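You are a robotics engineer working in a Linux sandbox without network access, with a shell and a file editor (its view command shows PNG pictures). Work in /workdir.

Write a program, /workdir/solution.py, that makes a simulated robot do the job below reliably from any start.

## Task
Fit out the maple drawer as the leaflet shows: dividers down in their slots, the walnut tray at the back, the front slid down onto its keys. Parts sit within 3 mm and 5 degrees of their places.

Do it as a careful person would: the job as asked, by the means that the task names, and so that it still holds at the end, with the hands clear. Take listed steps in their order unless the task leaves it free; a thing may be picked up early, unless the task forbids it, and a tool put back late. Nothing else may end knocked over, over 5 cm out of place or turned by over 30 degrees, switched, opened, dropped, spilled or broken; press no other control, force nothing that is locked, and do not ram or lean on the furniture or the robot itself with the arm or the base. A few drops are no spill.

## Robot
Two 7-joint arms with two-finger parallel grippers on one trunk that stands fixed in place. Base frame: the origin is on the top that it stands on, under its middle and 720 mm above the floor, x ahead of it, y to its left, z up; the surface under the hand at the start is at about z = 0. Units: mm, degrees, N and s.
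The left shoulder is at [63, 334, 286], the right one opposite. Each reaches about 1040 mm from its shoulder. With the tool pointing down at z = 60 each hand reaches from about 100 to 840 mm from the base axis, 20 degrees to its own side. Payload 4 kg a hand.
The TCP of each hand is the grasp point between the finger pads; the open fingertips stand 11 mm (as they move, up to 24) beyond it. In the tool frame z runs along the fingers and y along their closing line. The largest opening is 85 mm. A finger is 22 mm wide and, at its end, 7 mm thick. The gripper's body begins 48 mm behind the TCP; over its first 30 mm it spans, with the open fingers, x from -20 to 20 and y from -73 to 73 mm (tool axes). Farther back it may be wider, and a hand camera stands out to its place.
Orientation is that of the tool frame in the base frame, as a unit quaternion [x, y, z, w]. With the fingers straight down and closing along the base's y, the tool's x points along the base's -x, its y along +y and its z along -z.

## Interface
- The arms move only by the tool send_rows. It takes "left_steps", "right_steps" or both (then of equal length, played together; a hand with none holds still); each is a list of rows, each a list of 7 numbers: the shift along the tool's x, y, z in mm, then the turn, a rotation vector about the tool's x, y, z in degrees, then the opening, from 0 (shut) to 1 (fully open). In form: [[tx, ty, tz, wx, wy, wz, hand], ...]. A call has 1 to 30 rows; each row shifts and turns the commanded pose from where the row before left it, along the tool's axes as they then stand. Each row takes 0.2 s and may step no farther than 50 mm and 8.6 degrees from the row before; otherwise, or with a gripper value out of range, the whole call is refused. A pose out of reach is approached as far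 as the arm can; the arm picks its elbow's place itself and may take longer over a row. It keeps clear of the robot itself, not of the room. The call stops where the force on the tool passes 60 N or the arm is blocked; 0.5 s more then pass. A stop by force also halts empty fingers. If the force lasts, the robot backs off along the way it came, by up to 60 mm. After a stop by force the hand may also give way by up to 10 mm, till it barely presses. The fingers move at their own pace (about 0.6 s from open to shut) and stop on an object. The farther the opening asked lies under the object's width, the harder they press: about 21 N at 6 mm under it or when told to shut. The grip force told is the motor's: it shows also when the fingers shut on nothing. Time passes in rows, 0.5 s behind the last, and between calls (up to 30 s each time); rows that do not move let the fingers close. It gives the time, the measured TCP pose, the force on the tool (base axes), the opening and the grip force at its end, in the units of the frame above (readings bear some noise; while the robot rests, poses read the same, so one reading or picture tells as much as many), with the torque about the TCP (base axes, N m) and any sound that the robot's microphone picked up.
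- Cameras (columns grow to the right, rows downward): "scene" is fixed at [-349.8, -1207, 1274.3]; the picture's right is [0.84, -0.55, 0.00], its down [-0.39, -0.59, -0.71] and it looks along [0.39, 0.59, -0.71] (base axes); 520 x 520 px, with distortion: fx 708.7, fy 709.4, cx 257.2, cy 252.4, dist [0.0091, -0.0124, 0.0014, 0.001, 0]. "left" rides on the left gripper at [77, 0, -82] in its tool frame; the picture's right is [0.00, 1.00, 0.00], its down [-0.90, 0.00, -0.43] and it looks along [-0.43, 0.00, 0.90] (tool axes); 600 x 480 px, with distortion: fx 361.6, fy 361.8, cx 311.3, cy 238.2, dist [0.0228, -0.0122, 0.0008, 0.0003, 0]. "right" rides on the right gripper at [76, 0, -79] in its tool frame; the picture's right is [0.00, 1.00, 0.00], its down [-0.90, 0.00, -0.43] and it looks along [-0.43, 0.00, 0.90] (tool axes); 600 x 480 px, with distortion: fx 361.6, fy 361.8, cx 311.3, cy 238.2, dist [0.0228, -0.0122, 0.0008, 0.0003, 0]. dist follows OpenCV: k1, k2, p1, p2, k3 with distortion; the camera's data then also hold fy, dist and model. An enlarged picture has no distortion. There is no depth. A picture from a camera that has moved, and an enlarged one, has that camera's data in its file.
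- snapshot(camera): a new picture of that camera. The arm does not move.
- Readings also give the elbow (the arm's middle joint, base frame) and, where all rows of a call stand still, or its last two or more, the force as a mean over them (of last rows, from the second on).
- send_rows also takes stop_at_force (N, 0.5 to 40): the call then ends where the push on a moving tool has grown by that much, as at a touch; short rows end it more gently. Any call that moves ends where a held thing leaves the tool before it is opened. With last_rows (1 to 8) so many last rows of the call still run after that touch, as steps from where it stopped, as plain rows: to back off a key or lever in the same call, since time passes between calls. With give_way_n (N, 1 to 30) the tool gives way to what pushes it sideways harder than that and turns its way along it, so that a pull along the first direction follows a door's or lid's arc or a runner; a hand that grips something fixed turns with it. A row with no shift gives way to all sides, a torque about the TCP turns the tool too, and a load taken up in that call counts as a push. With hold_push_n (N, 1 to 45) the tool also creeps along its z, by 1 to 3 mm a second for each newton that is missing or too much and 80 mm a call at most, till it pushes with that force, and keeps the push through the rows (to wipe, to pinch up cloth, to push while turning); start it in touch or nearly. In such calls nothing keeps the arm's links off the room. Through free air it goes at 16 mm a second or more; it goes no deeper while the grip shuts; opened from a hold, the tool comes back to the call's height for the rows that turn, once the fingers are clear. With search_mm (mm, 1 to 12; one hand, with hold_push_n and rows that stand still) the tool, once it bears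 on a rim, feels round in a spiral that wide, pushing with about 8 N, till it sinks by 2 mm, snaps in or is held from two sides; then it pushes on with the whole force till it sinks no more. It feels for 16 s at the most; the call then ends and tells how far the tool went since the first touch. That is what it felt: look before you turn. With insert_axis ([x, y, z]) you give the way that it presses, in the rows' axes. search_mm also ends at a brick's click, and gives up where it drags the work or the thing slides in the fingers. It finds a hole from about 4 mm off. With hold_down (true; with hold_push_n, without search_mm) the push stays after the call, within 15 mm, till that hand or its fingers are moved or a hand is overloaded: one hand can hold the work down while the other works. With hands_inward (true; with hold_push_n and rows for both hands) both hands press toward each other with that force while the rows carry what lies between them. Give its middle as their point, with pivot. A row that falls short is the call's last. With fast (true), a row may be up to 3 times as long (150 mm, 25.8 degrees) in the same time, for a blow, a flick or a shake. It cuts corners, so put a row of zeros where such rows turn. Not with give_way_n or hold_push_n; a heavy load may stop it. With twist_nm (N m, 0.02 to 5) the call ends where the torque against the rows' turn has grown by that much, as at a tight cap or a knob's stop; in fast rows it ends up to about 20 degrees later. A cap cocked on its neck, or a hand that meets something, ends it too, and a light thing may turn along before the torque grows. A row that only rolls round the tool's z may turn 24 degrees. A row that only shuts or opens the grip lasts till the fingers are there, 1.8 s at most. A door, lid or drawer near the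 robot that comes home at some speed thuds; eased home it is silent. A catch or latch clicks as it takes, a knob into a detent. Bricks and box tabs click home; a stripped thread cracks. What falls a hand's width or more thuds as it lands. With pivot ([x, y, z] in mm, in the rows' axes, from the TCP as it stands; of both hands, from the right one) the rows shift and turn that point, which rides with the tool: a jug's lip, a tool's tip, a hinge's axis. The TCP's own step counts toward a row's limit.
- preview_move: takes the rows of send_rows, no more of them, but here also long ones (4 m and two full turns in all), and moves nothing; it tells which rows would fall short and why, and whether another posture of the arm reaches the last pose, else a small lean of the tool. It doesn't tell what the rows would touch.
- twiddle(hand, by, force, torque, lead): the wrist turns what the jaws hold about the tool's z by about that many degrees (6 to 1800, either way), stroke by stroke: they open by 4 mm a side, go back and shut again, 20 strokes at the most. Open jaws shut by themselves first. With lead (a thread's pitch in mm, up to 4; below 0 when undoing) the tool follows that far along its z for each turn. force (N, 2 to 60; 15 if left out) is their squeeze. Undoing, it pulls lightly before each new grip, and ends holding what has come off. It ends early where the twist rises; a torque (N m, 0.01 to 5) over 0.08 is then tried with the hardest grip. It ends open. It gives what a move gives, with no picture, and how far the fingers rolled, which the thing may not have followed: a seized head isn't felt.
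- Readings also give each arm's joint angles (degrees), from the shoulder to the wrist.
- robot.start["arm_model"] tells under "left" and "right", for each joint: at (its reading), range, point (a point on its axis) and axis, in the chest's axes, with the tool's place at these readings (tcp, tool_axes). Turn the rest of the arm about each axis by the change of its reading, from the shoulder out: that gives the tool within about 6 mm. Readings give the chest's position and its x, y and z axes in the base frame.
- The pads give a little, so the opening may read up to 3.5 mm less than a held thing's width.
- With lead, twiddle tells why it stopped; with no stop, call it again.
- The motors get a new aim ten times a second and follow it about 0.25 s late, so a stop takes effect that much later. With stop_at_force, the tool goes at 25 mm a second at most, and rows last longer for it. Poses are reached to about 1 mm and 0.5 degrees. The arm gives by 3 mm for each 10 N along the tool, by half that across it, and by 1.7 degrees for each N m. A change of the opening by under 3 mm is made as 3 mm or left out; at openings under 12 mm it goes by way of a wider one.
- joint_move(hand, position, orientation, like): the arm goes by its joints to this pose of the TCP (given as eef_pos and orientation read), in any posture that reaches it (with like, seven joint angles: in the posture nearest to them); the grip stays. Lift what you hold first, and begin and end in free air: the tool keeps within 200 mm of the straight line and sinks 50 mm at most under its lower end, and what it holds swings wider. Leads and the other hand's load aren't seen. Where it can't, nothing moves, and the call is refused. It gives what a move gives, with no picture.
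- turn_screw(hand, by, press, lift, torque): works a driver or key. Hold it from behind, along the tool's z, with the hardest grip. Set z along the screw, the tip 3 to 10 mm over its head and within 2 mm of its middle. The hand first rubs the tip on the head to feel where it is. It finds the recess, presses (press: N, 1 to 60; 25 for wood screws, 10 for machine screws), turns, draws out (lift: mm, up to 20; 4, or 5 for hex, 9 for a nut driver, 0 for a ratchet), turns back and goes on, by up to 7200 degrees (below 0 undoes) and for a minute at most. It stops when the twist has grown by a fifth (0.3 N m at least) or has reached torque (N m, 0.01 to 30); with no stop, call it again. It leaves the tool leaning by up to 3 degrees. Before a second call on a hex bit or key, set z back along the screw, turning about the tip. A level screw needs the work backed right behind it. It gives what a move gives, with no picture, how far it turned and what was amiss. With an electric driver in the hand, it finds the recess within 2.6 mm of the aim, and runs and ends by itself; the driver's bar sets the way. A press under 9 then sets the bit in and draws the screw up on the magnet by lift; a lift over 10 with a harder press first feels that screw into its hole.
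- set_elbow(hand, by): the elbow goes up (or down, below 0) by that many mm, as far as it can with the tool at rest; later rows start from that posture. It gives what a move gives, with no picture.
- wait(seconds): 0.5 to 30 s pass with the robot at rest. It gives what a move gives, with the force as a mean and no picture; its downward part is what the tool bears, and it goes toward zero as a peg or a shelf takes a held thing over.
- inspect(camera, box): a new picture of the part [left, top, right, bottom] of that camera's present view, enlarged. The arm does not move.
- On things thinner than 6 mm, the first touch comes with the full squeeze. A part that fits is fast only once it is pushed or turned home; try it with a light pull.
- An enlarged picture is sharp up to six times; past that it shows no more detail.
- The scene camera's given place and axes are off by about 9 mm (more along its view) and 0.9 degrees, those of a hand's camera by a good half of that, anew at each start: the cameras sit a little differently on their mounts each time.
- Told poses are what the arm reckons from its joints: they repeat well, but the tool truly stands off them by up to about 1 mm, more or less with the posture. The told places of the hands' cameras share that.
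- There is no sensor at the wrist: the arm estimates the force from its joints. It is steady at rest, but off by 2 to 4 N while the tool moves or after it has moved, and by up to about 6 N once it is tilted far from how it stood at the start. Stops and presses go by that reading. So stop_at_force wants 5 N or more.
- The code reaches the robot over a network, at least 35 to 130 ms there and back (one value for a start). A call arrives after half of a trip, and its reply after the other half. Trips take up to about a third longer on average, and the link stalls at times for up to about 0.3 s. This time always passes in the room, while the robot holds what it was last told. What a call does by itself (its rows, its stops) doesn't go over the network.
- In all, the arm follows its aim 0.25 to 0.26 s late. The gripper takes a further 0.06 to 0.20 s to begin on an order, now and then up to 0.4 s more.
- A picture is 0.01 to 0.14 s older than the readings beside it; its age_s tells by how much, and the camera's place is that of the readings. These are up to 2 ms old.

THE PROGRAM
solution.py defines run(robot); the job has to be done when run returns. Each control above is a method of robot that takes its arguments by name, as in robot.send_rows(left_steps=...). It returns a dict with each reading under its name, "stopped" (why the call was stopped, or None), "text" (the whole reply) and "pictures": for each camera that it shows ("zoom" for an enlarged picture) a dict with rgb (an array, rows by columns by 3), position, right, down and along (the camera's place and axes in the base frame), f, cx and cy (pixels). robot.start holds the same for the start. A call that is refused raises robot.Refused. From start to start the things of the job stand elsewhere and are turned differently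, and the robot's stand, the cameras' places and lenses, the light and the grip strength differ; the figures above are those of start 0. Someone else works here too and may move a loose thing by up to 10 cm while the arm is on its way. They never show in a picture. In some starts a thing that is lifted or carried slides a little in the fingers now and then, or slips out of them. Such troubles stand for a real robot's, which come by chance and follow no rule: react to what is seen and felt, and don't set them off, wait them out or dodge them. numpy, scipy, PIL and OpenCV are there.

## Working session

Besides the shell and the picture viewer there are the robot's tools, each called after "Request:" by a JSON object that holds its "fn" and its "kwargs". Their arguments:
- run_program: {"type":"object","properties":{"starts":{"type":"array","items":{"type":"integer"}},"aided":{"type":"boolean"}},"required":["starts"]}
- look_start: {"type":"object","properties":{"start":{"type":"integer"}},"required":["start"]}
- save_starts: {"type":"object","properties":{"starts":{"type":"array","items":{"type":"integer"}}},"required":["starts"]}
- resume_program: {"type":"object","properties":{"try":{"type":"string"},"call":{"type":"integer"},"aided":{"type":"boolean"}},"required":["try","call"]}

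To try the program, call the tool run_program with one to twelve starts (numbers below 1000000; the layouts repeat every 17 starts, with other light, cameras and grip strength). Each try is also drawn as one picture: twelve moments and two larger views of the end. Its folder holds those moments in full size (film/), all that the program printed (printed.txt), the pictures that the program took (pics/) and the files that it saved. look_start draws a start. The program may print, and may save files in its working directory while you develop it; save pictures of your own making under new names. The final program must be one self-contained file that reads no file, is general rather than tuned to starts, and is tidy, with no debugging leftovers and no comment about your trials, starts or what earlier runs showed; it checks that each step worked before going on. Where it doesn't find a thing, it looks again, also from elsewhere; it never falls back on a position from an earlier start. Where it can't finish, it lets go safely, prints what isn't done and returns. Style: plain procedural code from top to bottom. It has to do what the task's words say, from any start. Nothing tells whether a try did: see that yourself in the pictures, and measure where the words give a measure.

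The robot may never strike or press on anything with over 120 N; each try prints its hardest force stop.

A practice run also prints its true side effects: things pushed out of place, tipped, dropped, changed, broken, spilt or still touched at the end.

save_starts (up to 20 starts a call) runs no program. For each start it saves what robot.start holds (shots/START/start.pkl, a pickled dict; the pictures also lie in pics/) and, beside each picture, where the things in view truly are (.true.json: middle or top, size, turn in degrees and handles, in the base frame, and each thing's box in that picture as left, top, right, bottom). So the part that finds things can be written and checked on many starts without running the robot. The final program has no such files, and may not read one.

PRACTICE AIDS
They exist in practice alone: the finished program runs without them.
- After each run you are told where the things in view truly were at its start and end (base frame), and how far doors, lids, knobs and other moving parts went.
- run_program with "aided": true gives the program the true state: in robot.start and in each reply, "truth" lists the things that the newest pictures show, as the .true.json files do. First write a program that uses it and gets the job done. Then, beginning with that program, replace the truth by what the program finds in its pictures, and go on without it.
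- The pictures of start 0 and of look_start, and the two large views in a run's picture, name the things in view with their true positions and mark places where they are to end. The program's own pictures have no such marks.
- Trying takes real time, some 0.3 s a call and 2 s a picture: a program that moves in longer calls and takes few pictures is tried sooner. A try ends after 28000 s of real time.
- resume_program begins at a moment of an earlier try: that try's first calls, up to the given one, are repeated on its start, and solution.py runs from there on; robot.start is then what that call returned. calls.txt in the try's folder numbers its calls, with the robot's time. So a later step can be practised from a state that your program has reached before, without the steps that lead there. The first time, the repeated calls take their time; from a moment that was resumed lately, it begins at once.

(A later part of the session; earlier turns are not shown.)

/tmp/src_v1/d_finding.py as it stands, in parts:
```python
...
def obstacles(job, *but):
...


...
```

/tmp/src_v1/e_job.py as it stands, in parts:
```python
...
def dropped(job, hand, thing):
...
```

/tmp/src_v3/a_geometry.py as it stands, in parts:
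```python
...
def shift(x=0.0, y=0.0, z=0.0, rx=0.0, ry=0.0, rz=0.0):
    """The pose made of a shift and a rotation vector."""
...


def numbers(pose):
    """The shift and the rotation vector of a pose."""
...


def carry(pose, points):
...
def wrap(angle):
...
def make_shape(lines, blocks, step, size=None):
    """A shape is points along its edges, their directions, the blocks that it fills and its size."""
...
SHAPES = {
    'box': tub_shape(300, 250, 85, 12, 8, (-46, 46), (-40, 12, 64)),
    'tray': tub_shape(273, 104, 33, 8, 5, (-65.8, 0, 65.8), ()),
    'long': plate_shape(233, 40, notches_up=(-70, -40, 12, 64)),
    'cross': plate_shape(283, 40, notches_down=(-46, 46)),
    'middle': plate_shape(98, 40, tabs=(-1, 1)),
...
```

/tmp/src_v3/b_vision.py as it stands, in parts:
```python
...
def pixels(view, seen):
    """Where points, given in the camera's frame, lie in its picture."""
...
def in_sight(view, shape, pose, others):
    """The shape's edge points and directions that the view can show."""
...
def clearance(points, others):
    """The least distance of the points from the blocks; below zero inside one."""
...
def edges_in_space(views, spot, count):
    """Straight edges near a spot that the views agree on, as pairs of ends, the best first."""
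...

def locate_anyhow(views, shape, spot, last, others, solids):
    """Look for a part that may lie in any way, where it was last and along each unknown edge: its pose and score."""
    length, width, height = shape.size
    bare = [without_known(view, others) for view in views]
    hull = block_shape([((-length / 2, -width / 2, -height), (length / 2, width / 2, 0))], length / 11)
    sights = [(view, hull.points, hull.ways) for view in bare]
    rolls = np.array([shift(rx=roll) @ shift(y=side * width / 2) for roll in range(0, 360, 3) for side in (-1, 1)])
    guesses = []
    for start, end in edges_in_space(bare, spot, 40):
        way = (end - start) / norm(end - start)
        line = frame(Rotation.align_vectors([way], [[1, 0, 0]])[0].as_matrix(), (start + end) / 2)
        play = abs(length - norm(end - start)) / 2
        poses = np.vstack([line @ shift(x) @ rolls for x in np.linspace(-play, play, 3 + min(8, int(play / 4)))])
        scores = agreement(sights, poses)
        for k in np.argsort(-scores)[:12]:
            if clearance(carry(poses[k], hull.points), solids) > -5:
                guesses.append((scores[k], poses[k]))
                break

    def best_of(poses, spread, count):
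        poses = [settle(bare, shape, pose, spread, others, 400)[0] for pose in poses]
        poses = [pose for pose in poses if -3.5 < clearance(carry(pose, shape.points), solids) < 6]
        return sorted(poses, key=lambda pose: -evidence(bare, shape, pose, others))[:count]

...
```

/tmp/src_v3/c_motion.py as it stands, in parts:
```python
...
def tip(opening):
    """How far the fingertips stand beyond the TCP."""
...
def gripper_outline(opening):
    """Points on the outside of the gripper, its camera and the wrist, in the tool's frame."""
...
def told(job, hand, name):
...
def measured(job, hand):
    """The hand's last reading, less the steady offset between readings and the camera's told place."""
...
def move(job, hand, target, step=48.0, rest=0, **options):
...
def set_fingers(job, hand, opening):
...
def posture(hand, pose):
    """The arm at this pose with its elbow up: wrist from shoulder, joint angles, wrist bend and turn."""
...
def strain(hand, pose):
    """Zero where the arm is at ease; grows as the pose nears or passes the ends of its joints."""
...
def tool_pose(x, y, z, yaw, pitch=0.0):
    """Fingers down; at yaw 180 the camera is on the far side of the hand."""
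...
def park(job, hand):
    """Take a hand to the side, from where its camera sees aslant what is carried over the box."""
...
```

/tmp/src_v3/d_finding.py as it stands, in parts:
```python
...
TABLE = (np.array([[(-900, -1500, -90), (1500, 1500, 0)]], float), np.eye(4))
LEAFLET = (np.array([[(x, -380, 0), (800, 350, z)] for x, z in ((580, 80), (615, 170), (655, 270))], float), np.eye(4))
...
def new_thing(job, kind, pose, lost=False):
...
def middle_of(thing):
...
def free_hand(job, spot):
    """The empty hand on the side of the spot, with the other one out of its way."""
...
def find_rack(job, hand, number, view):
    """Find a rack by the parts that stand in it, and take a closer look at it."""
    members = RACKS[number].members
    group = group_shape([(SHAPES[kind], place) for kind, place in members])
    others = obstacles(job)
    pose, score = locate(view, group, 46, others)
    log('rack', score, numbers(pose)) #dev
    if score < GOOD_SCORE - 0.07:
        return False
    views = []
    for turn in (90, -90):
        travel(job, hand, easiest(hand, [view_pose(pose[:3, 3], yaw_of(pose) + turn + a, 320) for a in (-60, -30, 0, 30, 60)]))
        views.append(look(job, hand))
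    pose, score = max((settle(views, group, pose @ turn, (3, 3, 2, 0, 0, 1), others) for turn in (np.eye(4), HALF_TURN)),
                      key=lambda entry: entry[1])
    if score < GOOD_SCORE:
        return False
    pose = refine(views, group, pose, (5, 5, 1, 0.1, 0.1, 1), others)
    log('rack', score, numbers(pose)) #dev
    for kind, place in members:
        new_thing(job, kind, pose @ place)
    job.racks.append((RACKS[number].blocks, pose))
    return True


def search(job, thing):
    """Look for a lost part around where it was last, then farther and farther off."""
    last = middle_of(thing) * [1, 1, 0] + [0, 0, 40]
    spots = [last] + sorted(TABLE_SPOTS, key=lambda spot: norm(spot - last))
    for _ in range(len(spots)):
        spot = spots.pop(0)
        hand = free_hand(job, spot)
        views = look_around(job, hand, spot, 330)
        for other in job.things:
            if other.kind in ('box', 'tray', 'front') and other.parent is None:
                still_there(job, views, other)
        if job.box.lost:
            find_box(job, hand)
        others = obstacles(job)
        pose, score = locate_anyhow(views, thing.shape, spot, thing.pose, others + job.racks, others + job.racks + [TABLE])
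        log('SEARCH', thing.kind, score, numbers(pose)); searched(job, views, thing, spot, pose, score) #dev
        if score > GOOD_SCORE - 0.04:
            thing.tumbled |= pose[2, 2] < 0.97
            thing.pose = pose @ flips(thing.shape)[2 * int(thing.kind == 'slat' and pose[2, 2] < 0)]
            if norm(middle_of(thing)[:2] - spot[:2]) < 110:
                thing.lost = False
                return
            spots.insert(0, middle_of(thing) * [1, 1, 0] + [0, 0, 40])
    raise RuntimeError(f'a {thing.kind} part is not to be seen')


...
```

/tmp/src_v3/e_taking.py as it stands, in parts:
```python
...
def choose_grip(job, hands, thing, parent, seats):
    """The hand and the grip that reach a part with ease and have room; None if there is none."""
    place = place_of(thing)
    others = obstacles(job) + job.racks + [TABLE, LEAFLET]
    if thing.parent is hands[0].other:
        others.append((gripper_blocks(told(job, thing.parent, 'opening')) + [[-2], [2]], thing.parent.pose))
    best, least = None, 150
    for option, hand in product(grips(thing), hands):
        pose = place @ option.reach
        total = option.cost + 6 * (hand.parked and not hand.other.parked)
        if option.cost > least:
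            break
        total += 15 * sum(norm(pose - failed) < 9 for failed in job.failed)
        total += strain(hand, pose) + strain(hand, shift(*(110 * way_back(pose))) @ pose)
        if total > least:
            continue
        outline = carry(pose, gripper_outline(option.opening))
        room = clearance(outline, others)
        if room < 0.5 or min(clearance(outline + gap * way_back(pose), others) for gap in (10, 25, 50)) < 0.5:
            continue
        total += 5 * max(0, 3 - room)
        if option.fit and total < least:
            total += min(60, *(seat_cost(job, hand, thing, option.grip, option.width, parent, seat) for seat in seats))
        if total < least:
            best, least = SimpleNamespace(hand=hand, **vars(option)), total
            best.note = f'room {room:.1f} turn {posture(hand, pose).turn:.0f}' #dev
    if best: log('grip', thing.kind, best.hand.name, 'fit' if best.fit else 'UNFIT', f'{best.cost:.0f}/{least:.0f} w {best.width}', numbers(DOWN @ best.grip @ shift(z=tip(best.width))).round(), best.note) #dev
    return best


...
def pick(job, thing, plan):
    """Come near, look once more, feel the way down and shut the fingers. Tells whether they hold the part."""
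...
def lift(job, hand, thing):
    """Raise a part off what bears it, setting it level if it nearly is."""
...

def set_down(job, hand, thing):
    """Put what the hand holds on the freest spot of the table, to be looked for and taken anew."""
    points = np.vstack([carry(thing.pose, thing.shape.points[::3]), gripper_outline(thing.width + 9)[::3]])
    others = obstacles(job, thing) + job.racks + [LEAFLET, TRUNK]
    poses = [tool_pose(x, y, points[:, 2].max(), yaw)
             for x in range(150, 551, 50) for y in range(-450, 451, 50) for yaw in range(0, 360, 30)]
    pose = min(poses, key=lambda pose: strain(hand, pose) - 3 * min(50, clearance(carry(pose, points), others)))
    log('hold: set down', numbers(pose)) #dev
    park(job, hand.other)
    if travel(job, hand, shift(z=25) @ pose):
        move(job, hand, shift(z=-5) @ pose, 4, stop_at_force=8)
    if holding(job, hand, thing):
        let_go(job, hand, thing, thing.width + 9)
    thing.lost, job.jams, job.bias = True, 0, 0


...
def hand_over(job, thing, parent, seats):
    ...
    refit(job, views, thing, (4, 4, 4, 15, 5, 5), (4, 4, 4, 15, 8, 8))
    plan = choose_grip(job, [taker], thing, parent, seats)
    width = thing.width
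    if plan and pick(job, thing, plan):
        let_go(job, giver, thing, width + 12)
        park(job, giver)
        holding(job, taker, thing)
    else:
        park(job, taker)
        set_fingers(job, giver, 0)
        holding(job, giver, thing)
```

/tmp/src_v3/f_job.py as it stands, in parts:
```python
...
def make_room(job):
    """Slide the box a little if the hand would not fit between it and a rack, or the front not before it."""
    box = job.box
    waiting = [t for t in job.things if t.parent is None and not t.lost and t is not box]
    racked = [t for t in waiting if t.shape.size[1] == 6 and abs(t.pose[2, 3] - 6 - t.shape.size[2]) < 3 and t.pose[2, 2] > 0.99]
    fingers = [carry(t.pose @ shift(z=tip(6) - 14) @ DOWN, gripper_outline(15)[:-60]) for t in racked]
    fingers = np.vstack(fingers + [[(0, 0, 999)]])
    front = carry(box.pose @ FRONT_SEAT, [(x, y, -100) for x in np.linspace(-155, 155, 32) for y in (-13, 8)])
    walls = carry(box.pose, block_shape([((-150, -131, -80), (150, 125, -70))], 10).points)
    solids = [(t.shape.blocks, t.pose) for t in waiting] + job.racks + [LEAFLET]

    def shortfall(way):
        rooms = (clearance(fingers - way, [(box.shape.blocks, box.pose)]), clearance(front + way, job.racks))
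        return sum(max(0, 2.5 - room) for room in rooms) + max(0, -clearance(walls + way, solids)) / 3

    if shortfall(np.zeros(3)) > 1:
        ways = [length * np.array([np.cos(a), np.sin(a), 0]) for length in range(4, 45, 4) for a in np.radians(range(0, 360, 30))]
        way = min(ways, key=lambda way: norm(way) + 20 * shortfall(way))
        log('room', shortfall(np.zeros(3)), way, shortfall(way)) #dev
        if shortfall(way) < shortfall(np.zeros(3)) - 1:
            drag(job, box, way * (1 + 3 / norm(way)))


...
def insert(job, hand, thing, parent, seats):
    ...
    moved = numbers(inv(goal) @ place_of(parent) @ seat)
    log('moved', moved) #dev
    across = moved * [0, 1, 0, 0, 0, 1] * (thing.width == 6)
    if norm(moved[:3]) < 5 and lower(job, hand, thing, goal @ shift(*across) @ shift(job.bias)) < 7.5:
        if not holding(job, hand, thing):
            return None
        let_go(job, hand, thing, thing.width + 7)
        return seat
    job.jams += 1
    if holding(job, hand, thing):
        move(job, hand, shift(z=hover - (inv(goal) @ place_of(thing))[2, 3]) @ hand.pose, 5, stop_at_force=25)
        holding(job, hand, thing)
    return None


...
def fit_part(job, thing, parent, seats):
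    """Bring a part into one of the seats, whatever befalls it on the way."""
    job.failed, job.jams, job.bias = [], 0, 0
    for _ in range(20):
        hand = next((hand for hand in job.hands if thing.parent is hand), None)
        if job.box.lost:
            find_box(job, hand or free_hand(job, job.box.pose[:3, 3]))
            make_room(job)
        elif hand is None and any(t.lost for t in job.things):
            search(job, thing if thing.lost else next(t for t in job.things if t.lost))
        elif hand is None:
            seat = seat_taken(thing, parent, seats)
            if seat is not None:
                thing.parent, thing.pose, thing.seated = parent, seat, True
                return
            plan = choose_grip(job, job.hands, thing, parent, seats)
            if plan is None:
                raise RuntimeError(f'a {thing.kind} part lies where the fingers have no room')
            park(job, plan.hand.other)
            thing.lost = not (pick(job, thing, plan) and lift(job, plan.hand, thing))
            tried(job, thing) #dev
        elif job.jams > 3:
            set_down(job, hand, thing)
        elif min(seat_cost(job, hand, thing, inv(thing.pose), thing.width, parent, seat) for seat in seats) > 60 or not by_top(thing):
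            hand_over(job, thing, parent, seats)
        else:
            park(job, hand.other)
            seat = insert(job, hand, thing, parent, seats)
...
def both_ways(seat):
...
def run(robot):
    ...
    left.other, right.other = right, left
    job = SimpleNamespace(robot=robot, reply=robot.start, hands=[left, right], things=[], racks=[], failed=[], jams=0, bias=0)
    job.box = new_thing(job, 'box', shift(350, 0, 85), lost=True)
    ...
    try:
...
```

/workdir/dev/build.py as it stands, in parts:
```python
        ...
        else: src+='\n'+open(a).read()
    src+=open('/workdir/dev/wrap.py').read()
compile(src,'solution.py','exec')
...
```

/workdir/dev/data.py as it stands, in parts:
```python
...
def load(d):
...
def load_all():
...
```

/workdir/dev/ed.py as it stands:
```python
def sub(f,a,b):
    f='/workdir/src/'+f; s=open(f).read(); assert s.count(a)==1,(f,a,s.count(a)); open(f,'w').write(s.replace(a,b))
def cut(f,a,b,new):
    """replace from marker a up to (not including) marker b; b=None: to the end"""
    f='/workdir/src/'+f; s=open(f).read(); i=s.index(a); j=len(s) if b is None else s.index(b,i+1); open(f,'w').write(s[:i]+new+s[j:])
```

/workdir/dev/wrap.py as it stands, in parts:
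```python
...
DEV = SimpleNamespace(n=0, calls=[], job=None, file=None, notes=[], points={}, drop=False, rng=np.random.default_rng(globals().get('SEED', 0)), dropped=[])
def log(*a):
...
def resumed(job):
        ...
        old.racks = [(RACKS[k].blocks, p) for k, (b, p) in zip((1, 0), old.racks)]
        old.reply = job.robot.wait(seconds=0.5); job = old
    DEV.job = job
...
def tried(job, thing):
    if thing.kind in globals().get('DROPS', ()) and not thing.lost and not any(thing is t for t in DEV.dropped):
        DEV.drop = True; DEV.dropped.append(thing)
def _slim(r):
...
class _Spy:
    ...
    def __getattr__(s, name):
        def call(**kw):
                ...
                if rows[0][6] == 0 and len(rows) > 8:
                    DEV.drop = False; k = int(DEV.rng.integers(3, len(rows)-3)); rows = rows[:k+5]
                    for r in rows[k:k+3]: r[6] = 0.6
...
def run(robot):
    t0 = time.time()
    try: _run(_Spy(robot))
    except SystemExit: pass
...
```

```bash
cd /workdir; cat > /tmp/e3.py <<'P'
exec(open('dev/ed.py').read())
sub('b_vision.py','''def locate_anyhow(views, shape, spot, last, others, solids):
    """Look for a part that may lie in any way, where it was last and along each unknown edge: its pose and score."""
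''','''def wooden(views, shape, pose, others):
    """Whether most of what shows within a part's outline has the warm colour of wood."""
    length, _, height = shape.size
    lines = [((8 - length / 2, 0, -z), (length / 2 - 8, 0, -z)) for z in (height / 4, 3 * height / 4)]
    core, warm = make_shape(lines, np.zeros((0, 2, 3)), length / 20), []
    for view in views:
        spots = pixels(view, carry(inv(view.eye) @ pose, in_sight(view, core, pose, others)[0]))
        warm += [view.image[row, column, 0] > 1.17 * view.image[row, column, 2] for column, row in spots.astype(int)]
    return sum(warm) > 0.7 * len(warm)


def locate_anyhow(views, shape, spot, last, others, solids, shunned):
    """Look for a part that may lie in any way, where it was last and along each unknown edge: its pose and score."""
''')
sub('b_vision.py','''    guesses = []
    for start, end in edges_in_space(bare, spot, 40):''','''
    def possible(pose):
        return (all(norm(carry(pose, [0, 0, -height / 2]) - middle) > 20 for middle in shunned)
                and (shape is SHAPES['front'] or wooden(views, shape, pose, others)))

    guesses = []
    for start, end in edges_in_space(bare, spot, 40):''')
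sub('b_vision.py','''            if clearance(carry(poses[k], hull.points), solids) > -5:''','''            if clearance(carry(poses[k], hull.points), solids) > -5 and possible(poses[k]):''')
sub('b_vision.py','''if -3.5 < clearance(carry(pose, shape.points), solids) < 6]''','''if -3.5 < clearance(carry(pose, shape.points), solids) < 6 and possible(pose)]''')
sub('d_finding.py','''def search(job, thing):
    """Look for a lost part around where it was last, then farther and farther off."""
''','''def tries_at(job, middle):
    """How often the hands have gone for the present part at this place."""
    return sum(norm(middle - other) < 8 for other in job.tried)


def search(job, thing):
    """Look for a lost part around where it was last, then farther off; not where the hands kept finding nothing."""
    shunned = [middle for middle in job.tried if tries_at(job, middle) > 3]
''')
sub('d_finding.py','''        others = obstacles(job)
        pose, score = locate_anyhow(views, thing.shape, spot, thing.pose, others + job.racks, others + job.racks + [TABLE])
''','''        others = obstacles(job) + job.racks
        pose, score = locate_anyhow(views, thing.shape, spot, thing.pose, others, others + [TABLE], shunned)
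''')
sub('e_taking.py','''def set_down(job, hand, thing):''','''def level_ways(lengths):
    return [length * np.array([np.cos(a), np.sin(a), 0]) for length in lengths for a in np.radians(range(0, 360, 30))]


def nudge(job, thing):
    """Press the shut fingertips on a part that they can't get round, and slide it to where there is more room."""
    length, _, height = thing.shape.size
    points, others = carry(thing.pose, thing.shape.points), obstacles(job, thing) + job.racks + [LEAFLET]
    walls = [(block[None], place) for blocks, place in others for block in blocks
             if block[1, 2] + place[2, 3] > points[:, 2].min() + 3]
    way = max(level_ways((10, 20, 30, 40)), key=lambda way: min(50, clearance(points + way, walls)) - norm(way) / 20
              + 5 * min(0, *(clearance(points + share * way, walls) for share in (0.25, 0.5, 0.75))))
    hand, outline = free_hand(job, middle_of(thing)), gripper_outline(0)
    spots = carry(thing.pose, [(x * length, 0, -z * height) for x in (0, -0.15, 0.15, -0.3, 0.3) for z in (0.5, 0.2, 0.8)])
    spots[:, 2] += min(thing.shape.size / 2 / (np.abs(thing.pose[2, :3]) + 1e-6))
    pose = min((tool_pose(*spot + [0, 0, tip(0)], yaw) for spot in spots for yaw in range(0, 360, 20)),
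               key=lambda pose: strain(hand, pose) + norm(pose[:3, 3] - middle_of(thing)) / 5 + posture(hand, pose).turn / 100
               + sum(5 * max(0, 2 - clearance(carry(pose, outline) + end, others)) for end in (0, way)))
    log('hold: nudge', way, numbers(inv(thing.pose) @ pose @ shift(z=tip(0)))[:3], clearance(carry(pose, outline), others)) #dev
    hand.opening = 0
    if travel(job, hand, shift(z=110) @ pose):
        move(job, hand, shift(z=30) @ pose)
        move(job, hand, shift(z=-6) @ pose, 4, stop_at_force=6)
        move(job, hand, shift(*way) @ hand.pose, 3, hold_push_n=6)
        hand.pose = measured(job, hand)
        log('nudged', numbers(inv(pose) @ hand.pose), told(job, hand, 'ft_force')) #dev
        move(job, hand, shift(z=80) @ hand.pose, 15)
    thing.lost = True


def set_down(job, hand, thing):''')
sub('f_job.py','''        ways = [length * np.array([np.cos(a), np.sin(a), 0]) for length in range(4, 45, 4) for a in np.radians(range(0, 360, 30))]
        way = min(ways, key''','''        way = min(level_ways(range(4, 45, 4)), key''')
sub('f_job.py','''    job.failed, job.jams, job.bias = [], 0, 0
    for _ in range(20):''','''    job.failed, job.tried, job.jams, job.bias = [], [], 0, 0
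    for _ in range(40):''')
sub('f_job.py','''            plan = choose_grip(job, job.hands, thing, parent, seats)
            if plan is None:
                raise RuntimeError(f'a {thing.kind} part lies where the fingers have no room')
            park(job, plan.hand.other)
            thing.lost = not (pick(job, thing, plan) and lift(job, plan.hand, thing))
            tried(job, thing) #dev
''','''            job.tried.append(middle_of(thing))
            plan = choose_grip(job, job.hands, thing, parent, seats)
            if plan is None or (thing.tumbled and tries_at(job, middle_of(thing)) == 3):
                nudge(job, thing)
                continue
            park(job, plan.hand.other)
            thing.lost = not (pick(job, thing, plan) and lift(job, plan.hand, thing))
            if not thing.lost:
                job.tried = []
            tried(job, thing) #dev
''')
sub('f_job.py','racks=[], failed=[], jams=0','racks=[], failed=[], tried=[], jams=0')
sub('e_taking.py','''    else:
        park(job, taker)
        set_fingers(job, giver, 0)''','''    else:
        job.jams += 1
        park(job, taker)
        set_fingers(job, giver, 0)''')
s=open('dev/wrap.py').read()
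s=s.replace('''    if thing.kind in globals().get('DROPS', ()) and not thing.lost and not any(thing is t for t in DEV.dropped):
        DEV.drop = True; DEV.dropped.append(thing)''','''    if thing.kind in globals().get('DROPS', ()) and not thing.lost and not any(thing is t for t in DEV.dropped):
        DEV.drop = DEV.rng.random() < DROPS[thing.kind]; DEV.dropped.append(thing)''')
s=s.replace('''    t0 = time.time()
''','''    t0 = time.time(); DEV.rng = np.random.default_rng([globals().get('SEED', 0), int(robot.start['pictures']['scene']['rgb'].sum())])
''')
s=s.replace("k = int(DEV.rng.integers(3, len(rows)-3))","k = int(DEV.rng.integers(3, max(4, min(16, len(rows)-5))))")
s=s.replace("old.reply = job.robot.wait","old.tried = []; old.reply = job.robot.wait")
open('dev/wrap.py','w').write(s)
P
python3 /tmp/e3.py; cat > /tmp/t32.py <<'P'
exec(open('/workdir/dev/data.py').read()); load_all()
job,_,views=pickle.load(open('/tmp/c105.pkl','rb')); o=obstacles(job)+job.racks
spot=np.array([450,-200,40]); t=time.time()
P,sc=locate_anyhow(views,SHAPES['slat'],spot,shift(*spot,rz=-100),o,o+[TABLE],[]); print(numbers(P),sc,time.time()-t)
th=new_thing(job,'slat',P)
for h in job.hands: h.pose=tool_pose(350,h.side*570,290,0)
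tray=job.things[8]
t=time.time();print(choose_grip(job,job.hands,th,tray,both_ways(shift(-65.8,rz=90))) is not None,time.time()-t)
travel=lambda *a:False
t=time.time();nudge(job,th);print(time.time()-t)
P
python3 /tmp/t32.py
```

```text
[ 459.6  -241.56   -0.44  -58.74  169.32   -1.2 ] 0.5342725623737682 8.385742664337158
grip slat left UNFIT 29/29 w 6.0 [-32.   0.  10.   0. 180.   0.] room 4.5 turn 84
True 0.12139511108398438
hold: nudge [ -0. -40.   0.] [ -0.12  -0.24 -19.6 ] 5.26
2.357712745666504
```

```bash
cd /workdir; cat > /tmp/e4.py <<'P'
exec(open('dev/ed.py').read())
cut('e_taking.py','    spots = carry(thing.pose, [(x * length','    pose = min((tool_pose(*spot','''    inside = np.array([(x * length, 0, z * height) for x in (0, -0.15, 0.15, -0.3, 0.3) for z in (0, -0.3, 0.3)])
    up = thing.pose[2, :3] + 1e-9
    inside += np.outer(((np.sign(up) * thing.shape.size / 2 - inside) / up).min(1), up)
    spots = carry(thing.pose, inside - [0, 0, height / 2])
''')
P
python3 /tmp/e4.py; python3 /tmp/t32.py; python3 dev/build.py 'DROPS=dict(long=.3,cross=.3,middle=.5,side=.4,tray=.6,slat=.4,front=.8)' SEED=1
```

```text
[ 459.6  -241.56   -0.44  -58.74  169.32   -1.2 ] 0.5342725623737682 8.421681880950928
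grip slat left UNFIT 29/29 w 6.0 [-32.   0.  10.   0. 180.   0.] room 4.5 turn 84
True 0.11980509757995605
hold: nudge [ -0. -40.   0.] [ -0.05  -0.1  -28.  ] 7.37
2.3596930503845215
1544 lines
```

Request:
{"fn": "run_program", "kwargs": {"starts": [1,2,5,7,12,13], "aided": true}}

```text
start 1: the program ran to its end; ended at 1845 s after 611 calls; force stops 0; side effects: none; picture: runs/021_start1/film.png
truly, at the start (base frame, mm): maple drawer box middle [375.0, -153.0, 43.0], turned -87.0 degrees; long divider middle [305.0, 50.0, 26.0], turned 0.0 degrees; long divider middle [305.0, 140.0, 26.0], turned 0.0 degrees; cross divider middle [305.0, 95.0, 26.0], turned 0.0 degrees; cross divider middle [305.0, 185.0, 26.0], turned 0.0 degrees; side divider middle [190.0, -515.0, 26.0], turned -90.0 degrees; side divider middle [276.0, -515.0, 26.0], turned -90.0 degrees; middle divider middle [233.0, -515.0, 26.0], turned -90.0 degrees; walnut top tray middle [328.0, -388.0, 17.0], turned 1.0 degrees; walnut slat middle [319.0, -515.0, 20.0], turned -90.0 degrees; walnut slat middle [362.0, -515.0, 20.0], turned -90.0 degrees; walnut slat middle [405.0, -515.0, 20.0], turned -90.0 degrees; sage drawer front middle [305.0, 263.0, 59.0], turned 180.0 degrees; drawer leaflet middle [624.0, -150.0, 133.0], turned -90.0 degrees
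truly, at the end (base frame, mm): maple drawer box middle [376.0, -155.0, 43.0], turned -87.0 degrees; long divider middle [377.0, -109.0, 28.0], turned 3.0 degrees; long divider middle [381.0, -201.0, 28.0], turned 3.0 degrees; cross divider middle [443.0, -152.0, 28.0], turned 93.0 degrees; cross divider middle [391.0, -154.0, 28.0], turned -87.0 degrees; side divider middle [155.0, -271.0, 3.0], turned 162.0 degrees; side divider middle [278.0, -515.0, 26.0], turned -90.0 degrees; middle divider middle [309.0, -159.0, 28.0], turned -88.0 degrees; walnut top tray middle [328.0, -388.0, 17.0], turned 1.0 degrees; walnut slat middle [319.0, -515.0, 20.0], turned -90.0 degrees; walnut slat middle [362.0, -515.0, 20.0], turned -90.0 degrees; walnut slat middle [405.0, -515.0, 20.0], turned -90.0 degrees; sage drawer front middle [305.0, 263.0, 59.0], turned 180.0 degrees
Stopped: a side part is not to be seen. Not fitted: side, side, tray, slat, slat, slat, front

start 2: the program ran to its end; ended at 2331 s after 738 calls; force stops 0; side effects: none; picture: runs/021_start2/film.png
truly, at the start (base frame, mm): maple drawer box middle [348.0, -35.0, 43.0], turned -95.0 degrees; long divider middle [355.0, 150.0, 26.0], turned 0.0 degrees; long divider middle [355.0, 240.0, 26.0], turned 0.0 degrees; cross divider middle [355.0, 195.0, 26.0], turned 0.0 degrees; cross divider middle [355.0, 285.0, 26.0], turned 0.0 degrees; side divider middle [240.0, -415.0, 26.0], turned -90.0 degrees; side divider middle [326.0, -415.0, 26.0], turned -90.0 degrees; middle divider middle [283.0, -415.0, 26.0], turned -90.0 degrees; walnut top tray middle [320.0, -279.0, 17.0], turned 0.0 degrees; walnut slat middle [369.0, -415.0, 20.0], turned -90.0 degrees;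 walnut slat middle [412.0, -415.0, 20.0], turned -90.0 degrees; walnut slat middle [455.0, -415.0, 20.0], turned -90.0 degrees; sage drawer front middle [421.0, 451.0, 53.0], turned 1.0 degrees; drawer leaflet middle [641.0, -26.0, 133.0], turned -99.0 degrees
truly, at the end (base frame, mm): maple drawer box middle [343.0, -46.0, 43.0], turned -95.0 degrees; long divider middle [350.0, 0.0, 28.0], turned -5.0 degrees; long divider middle [342.0, -91.0, 28.0], turned -5.0 degrees; cross divider middle [410.0, -52.0, 28.0], turned -95.0 degrees; cross divider middle [358.0, -47.0, 28.0], turned -95.0 degrees; side divider middle [315.0, 50.0, 28.0], turned 85.0 degrees; side divider middle [298.0, -134.0, 28.0], turned -95.0 degrees; middle divider middle [276.0, -40.0, 28.0], turned 85.0 degrees; walnut top tray middle [406.0, -52.0, 65.0], turned -95.0 degrees; walnut slat middle [298.0, -235.0, 3.0], turned 34.0 degrees; walnut slat middle [412.0, -415.0, 20.0], turned -90.0 degrees; walnut slat middle [455.0, -415.0, 20.0], turned -90.0 degrees; sage drawer front middle [421.0, 451.0, 53.0], turned 1.0 degrees
Stopped: a slat part does not go into its place. Not fitted: slat, slat, slat, front

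start 5: the program ran to its end; ended at 2741 s after 938 calls; force stops 0; side effects: none; picture: runs/021_start5/film.png
truly, at the start (base frame, mm): maple drawer box middle [270.0, -52.0, 43.0], turned 180.0 degrees; long divider middle [355.0, 150.0, 26.0], turned 0.0 degrees; long divider middle [355.0, 240.0, 26.0], turned 0.0 degrees; cross divider middle [355.0, 195.0, 26.0], turned 0.0 degrees; cross divider middle [355.0, 285.0, 26.0], turned 0.0 degrees; side divider middle [240.0, -415.0, 26.0], turned -90.0 degrees; side divider middle [326.0, -415.0, 26.0], turned -90.0 degrees; middle divider middle [283.0, -415.0, 26.0], turned -90.0 degrees; walnut top tray middle [353.0, -285.0, 17.0], turned -2.0 degrees; walnut slat middle [369.0, -415.0, 20.0], turned -90.0 degrees; walnut slat middle [412.0, -415.0, 20.0], turned -90.0 degrees; walnut slat middle [455.0, -415.0, 20.0], turned -90.0 degrees; sage drawer front middle [355.0, 363.0, 59.0], turned 180.0 degrees; drawer leaflet middle [636.0, -103.0, 133.0], turned -94.0 degrees
truly, at the end (base frame, mm): maple drawer box middle [272.0, -47.0, 43.0], turned 179.0 degrees; long divider middle [319.0, -51.0, 28.0], turned -91.0 degrees; long divider middle [226.0, -50.0, 28.0], turned -91.0 degrees; cross divider middle [272.0, -114.0, 28.0], turned 179.0 degrees; cross divider middle [272.0, -62.0, 28.0], turned 179.0 degrees; side divider middle [366.0, -11.0, 28.0], turned 0.0 degrees; side divider middle [180.0, -10.0, 28.0], turned 179.0 degrees; middle divider middle [273.0, 20.0, 28.0], turned -1.0 degrees; walnut top tray middle [272.0, -109.0, 65.0], turned -1.0 degrees; walnut slat middle [231.0, -308.0, 3.0], turned 73.0 degrees; walnut slat middle [412.0, -415.0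, 20.0], turned -90.0 degrees; walnut slat middle [455.0, -415.0, 20.0], turned -90.0 degrees; sage drawer front middle [355.0, 363.0, 59.0], turned 180.0 degrees
Stopped: a slat part is not to be seen. Not fitted: slat, slat, slat, front

start 7: the program ran to its end; ended at 1236 s after 506 calls; force stops 0; side effects: none; picture: runs/021_start7/film.png
truly, at the start (base frame, mm): maple drawer box middle [371.0, -31.0, 43.0], turned -165.0 degrees; long divider middle [355.0, 150.0, 26.0], turned 0.0 degrees; long divider middle [355.0, 240.0, 26.0], turned 0.0 degrees; cross divider middle [355.0, 195.0, 26.0], turned 0.0 degrees; cross divider middle [355.0, 285.0, 26.0], turned 0.0 degrees; side divider middle [240.0, -415.0, 26.0], turned -90.0 degrees; side divider middle [326.0, -415.0, 26.0], turned -90.0 degrees; middle divider middle [283.0, -415.0, 26.0], turned -90.0 degrees; walnut top tray middle [276.0, -288.0, 17.0], turned -4.0 degrees; walnut slat middle [369.0, -415.0, 20.0], turned -90.0 degrees; walnut slat middle [412.0, -415.0, 20.0], turned -90.0 degrees; walnut slat middle [455.0, -415.0, 20.0], turned -90.0 degrees; sage drawer front middle [355.0, 364.0, 59.0], turned -180.0 degrees; drawer leaflet middle [674.0, -50.0, 133.0], turned -90.0 degrees
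truly, at the end (base frame, mm): maple drawer box middle [371.0, -40.0, 43.0], turned -165.0 degrees; long divider middle [416.0, -31.0, 28.0], turned -75.0 degrees; long divider middle [327.0, -55.0, 28.0], turned -75.0 degrees; cross divider middle [375.0, -54.0, 28.0], turned -165.0 degrees; side divider middle [451.0, 20.0, 28.0], turned 15.0 degrees; side divider middle [272.0, -28.0, 28.0], turned -165.0 degrees; middle divider middle [353.0, 25.0, 28.0], turned 15.0 degrees; walnut top tray middle [388.0, -99.0, 65.0], turned -165.0 degrees; walnut slat middle [324.0, -115.0, 67.0], turned -76.0 degrees; walnut slat middle [388.0, -99.0, 67.0], turned 105.0 degrees; walnut slat middle [452.0, -82.0, 67.0], turned -76.0 degrees; sage drawer front middle [333.0, 98.0, 53.0], turned -165.0 degrees

start 12: the program ran to its end; ended at 1730 s after 622 calls; force stops 0; side effects: none; picture: runs/021_start12/film.png
truly, at the start (base frame, mm): maple drawer box middle [376.0, 12.0, 43.0], turned -91.0 degrees; long divider middle [355.0, 200.0, 26.0], turned 0.0 degrees; long divider middle [355.0, 290.0, 26.0], turned 0.0 degrees; cross divider middle [355.0, 245.0, 26.0], turned 0.0 degrees; cross divider middle [355.0, 335.0, 26.0], turned 0.0 degrees; side divider middle [240.0, -365.0, 26.0], turned -90.0 degrees; side divider middle [326.0, -365.0, 26.0], turned -90.0 degrees; middle divider middle [283.0, -365.0, 26.0], turned -90.0 degrees; walnut top tray middle [355.0, -217.0, 17.0], turned -3.0 degrees; walnut slat middle [369.0, -365.0, 20.0], turned -90.0 degrees; walnut slat middle [412.0, -365.0, 20.0], turned -90.0 degrees; walnut slat middle [455.0, -365.0, 20.0], turned -90.0 degrees; sage drawer front middle [387.0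, 472.0, 53.0], turned 153.0 degrees; drawer leaflet middle [646.0, 81.0, 133.0], turned -88.0 degrees
truly, at the end (base frame, mm): maple drawer box middle [371.0, 3.0, 43.0], turned -91.0 degrees; long divider middle [375.0, 49.0, 28.0], turned -1.0 degrees; long divider middle [373.0, -43.0, 28.0], turned -1.0 degrees; cross divider middle [438.0, 2.0, 28.0], turned -91.0 degrees; cross divider middle [386.0, 3.0, 28.0], turned -91.0 degrees; side divider middle [335.0, 95.0, 28.0], turned 89.0 degrees; middle divider middle [304.0, 4.0, 28.0], turned -91.0 degrees; walnut top tray middle [398.0, -101.0, 94.0], turned -45.0 degrees; walnut slat middle [369.0, -365.0, 20.0], turned -90.0 degrees; walnut slat middle [412.0, -365.0, 20.0], turned -90.0 degrees; walnut slat middle [455.0, -365.0, 20.0], turned -90.0 degrees; sage drawer front middle [387.0, 472.0, 53.0], turned 153.0 degrees
Stopped: a tray part is not to be seen. Not fitted: tray, slat, slat, slat, front

start 13: the program ran to its end; ended at 2026 s after 734 calls; force stops 0; side effects: none; picture: runs/021_start13/film.png
truly, at the start (base frame, mm): maple drawer box middle [386.0, -47.0, 43.0], turned -170.0 degrees; long divider middle [355.0, 150.0, 26.0], turned 0.0 degrees; long divider middle [355.0, 240.0, 26.0], turned 0.0 degrees; cross divider middle [355.0, 195.0, 26.0], turned 0.0 degrees; cross divider middle [355.0, 285.0, 26.0], turned 0.0 degrees; side divider middle [240.0, -415.0, 26.0], turned -90.0 degrees; side divider middle [326.0, -415.0, 26.0], turned -90.0 degrees; middle divider middle [283.0, -415.0, 26.0], turned -90.0 degrees; walnut top tray middle [325.0, -294.0, 17.0], turned -1.0 degrees; walnut slat middle [369.0, -415.0, 20.0], turned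 -90.0 degrees; walnut slat middle [412.0, -415.0, 20.0], turned -90.0 degrees; walnut slat middle [455.0, -415.0, 20.0], turned -90.0 degrees; sage drawer front middle [548.0, 423.0, 53.0], turned 152.0 degrees; drawer leaflet middle [674.0, -50.0, 133.0], turned -90.0 degrees
truly, at the end (base frame, mm): maple drawer box middle [388.0, -46.0, 43.0], turned -170.0 degrees; long divider middle [434.0, -41.0, 28.0], turned -80.0 degrees; long divider middle [343.0, -58.0, 28.0], turned -80.0 degrees; side divider middle [472.0, 7.0, 28.0], turned 11.0 degrees; side divider middle [290.0, -27.0, 28.0], turned -170.0 degrees; middle divider middle [375.0, 20.0, 28.0], turned 10.0 degrees; walnut top tray middle [401.0, -108.0, 65.0], turned -170.0 degrees; walnut slat middle [336.0, -121.0, 67.0], turned -80.0 degrees; walnut slat middle [401.0, -108.0, 67.0], turned -80.0 degrees; walnut slat middle [466.0, -96.0, 67.0], turned -80.0 degrees; sage drawer front middle [360.0, 41.0, 105.0], turned -150.0 degrees
Stopped: the box is not to be seen. Not fitted: front
```

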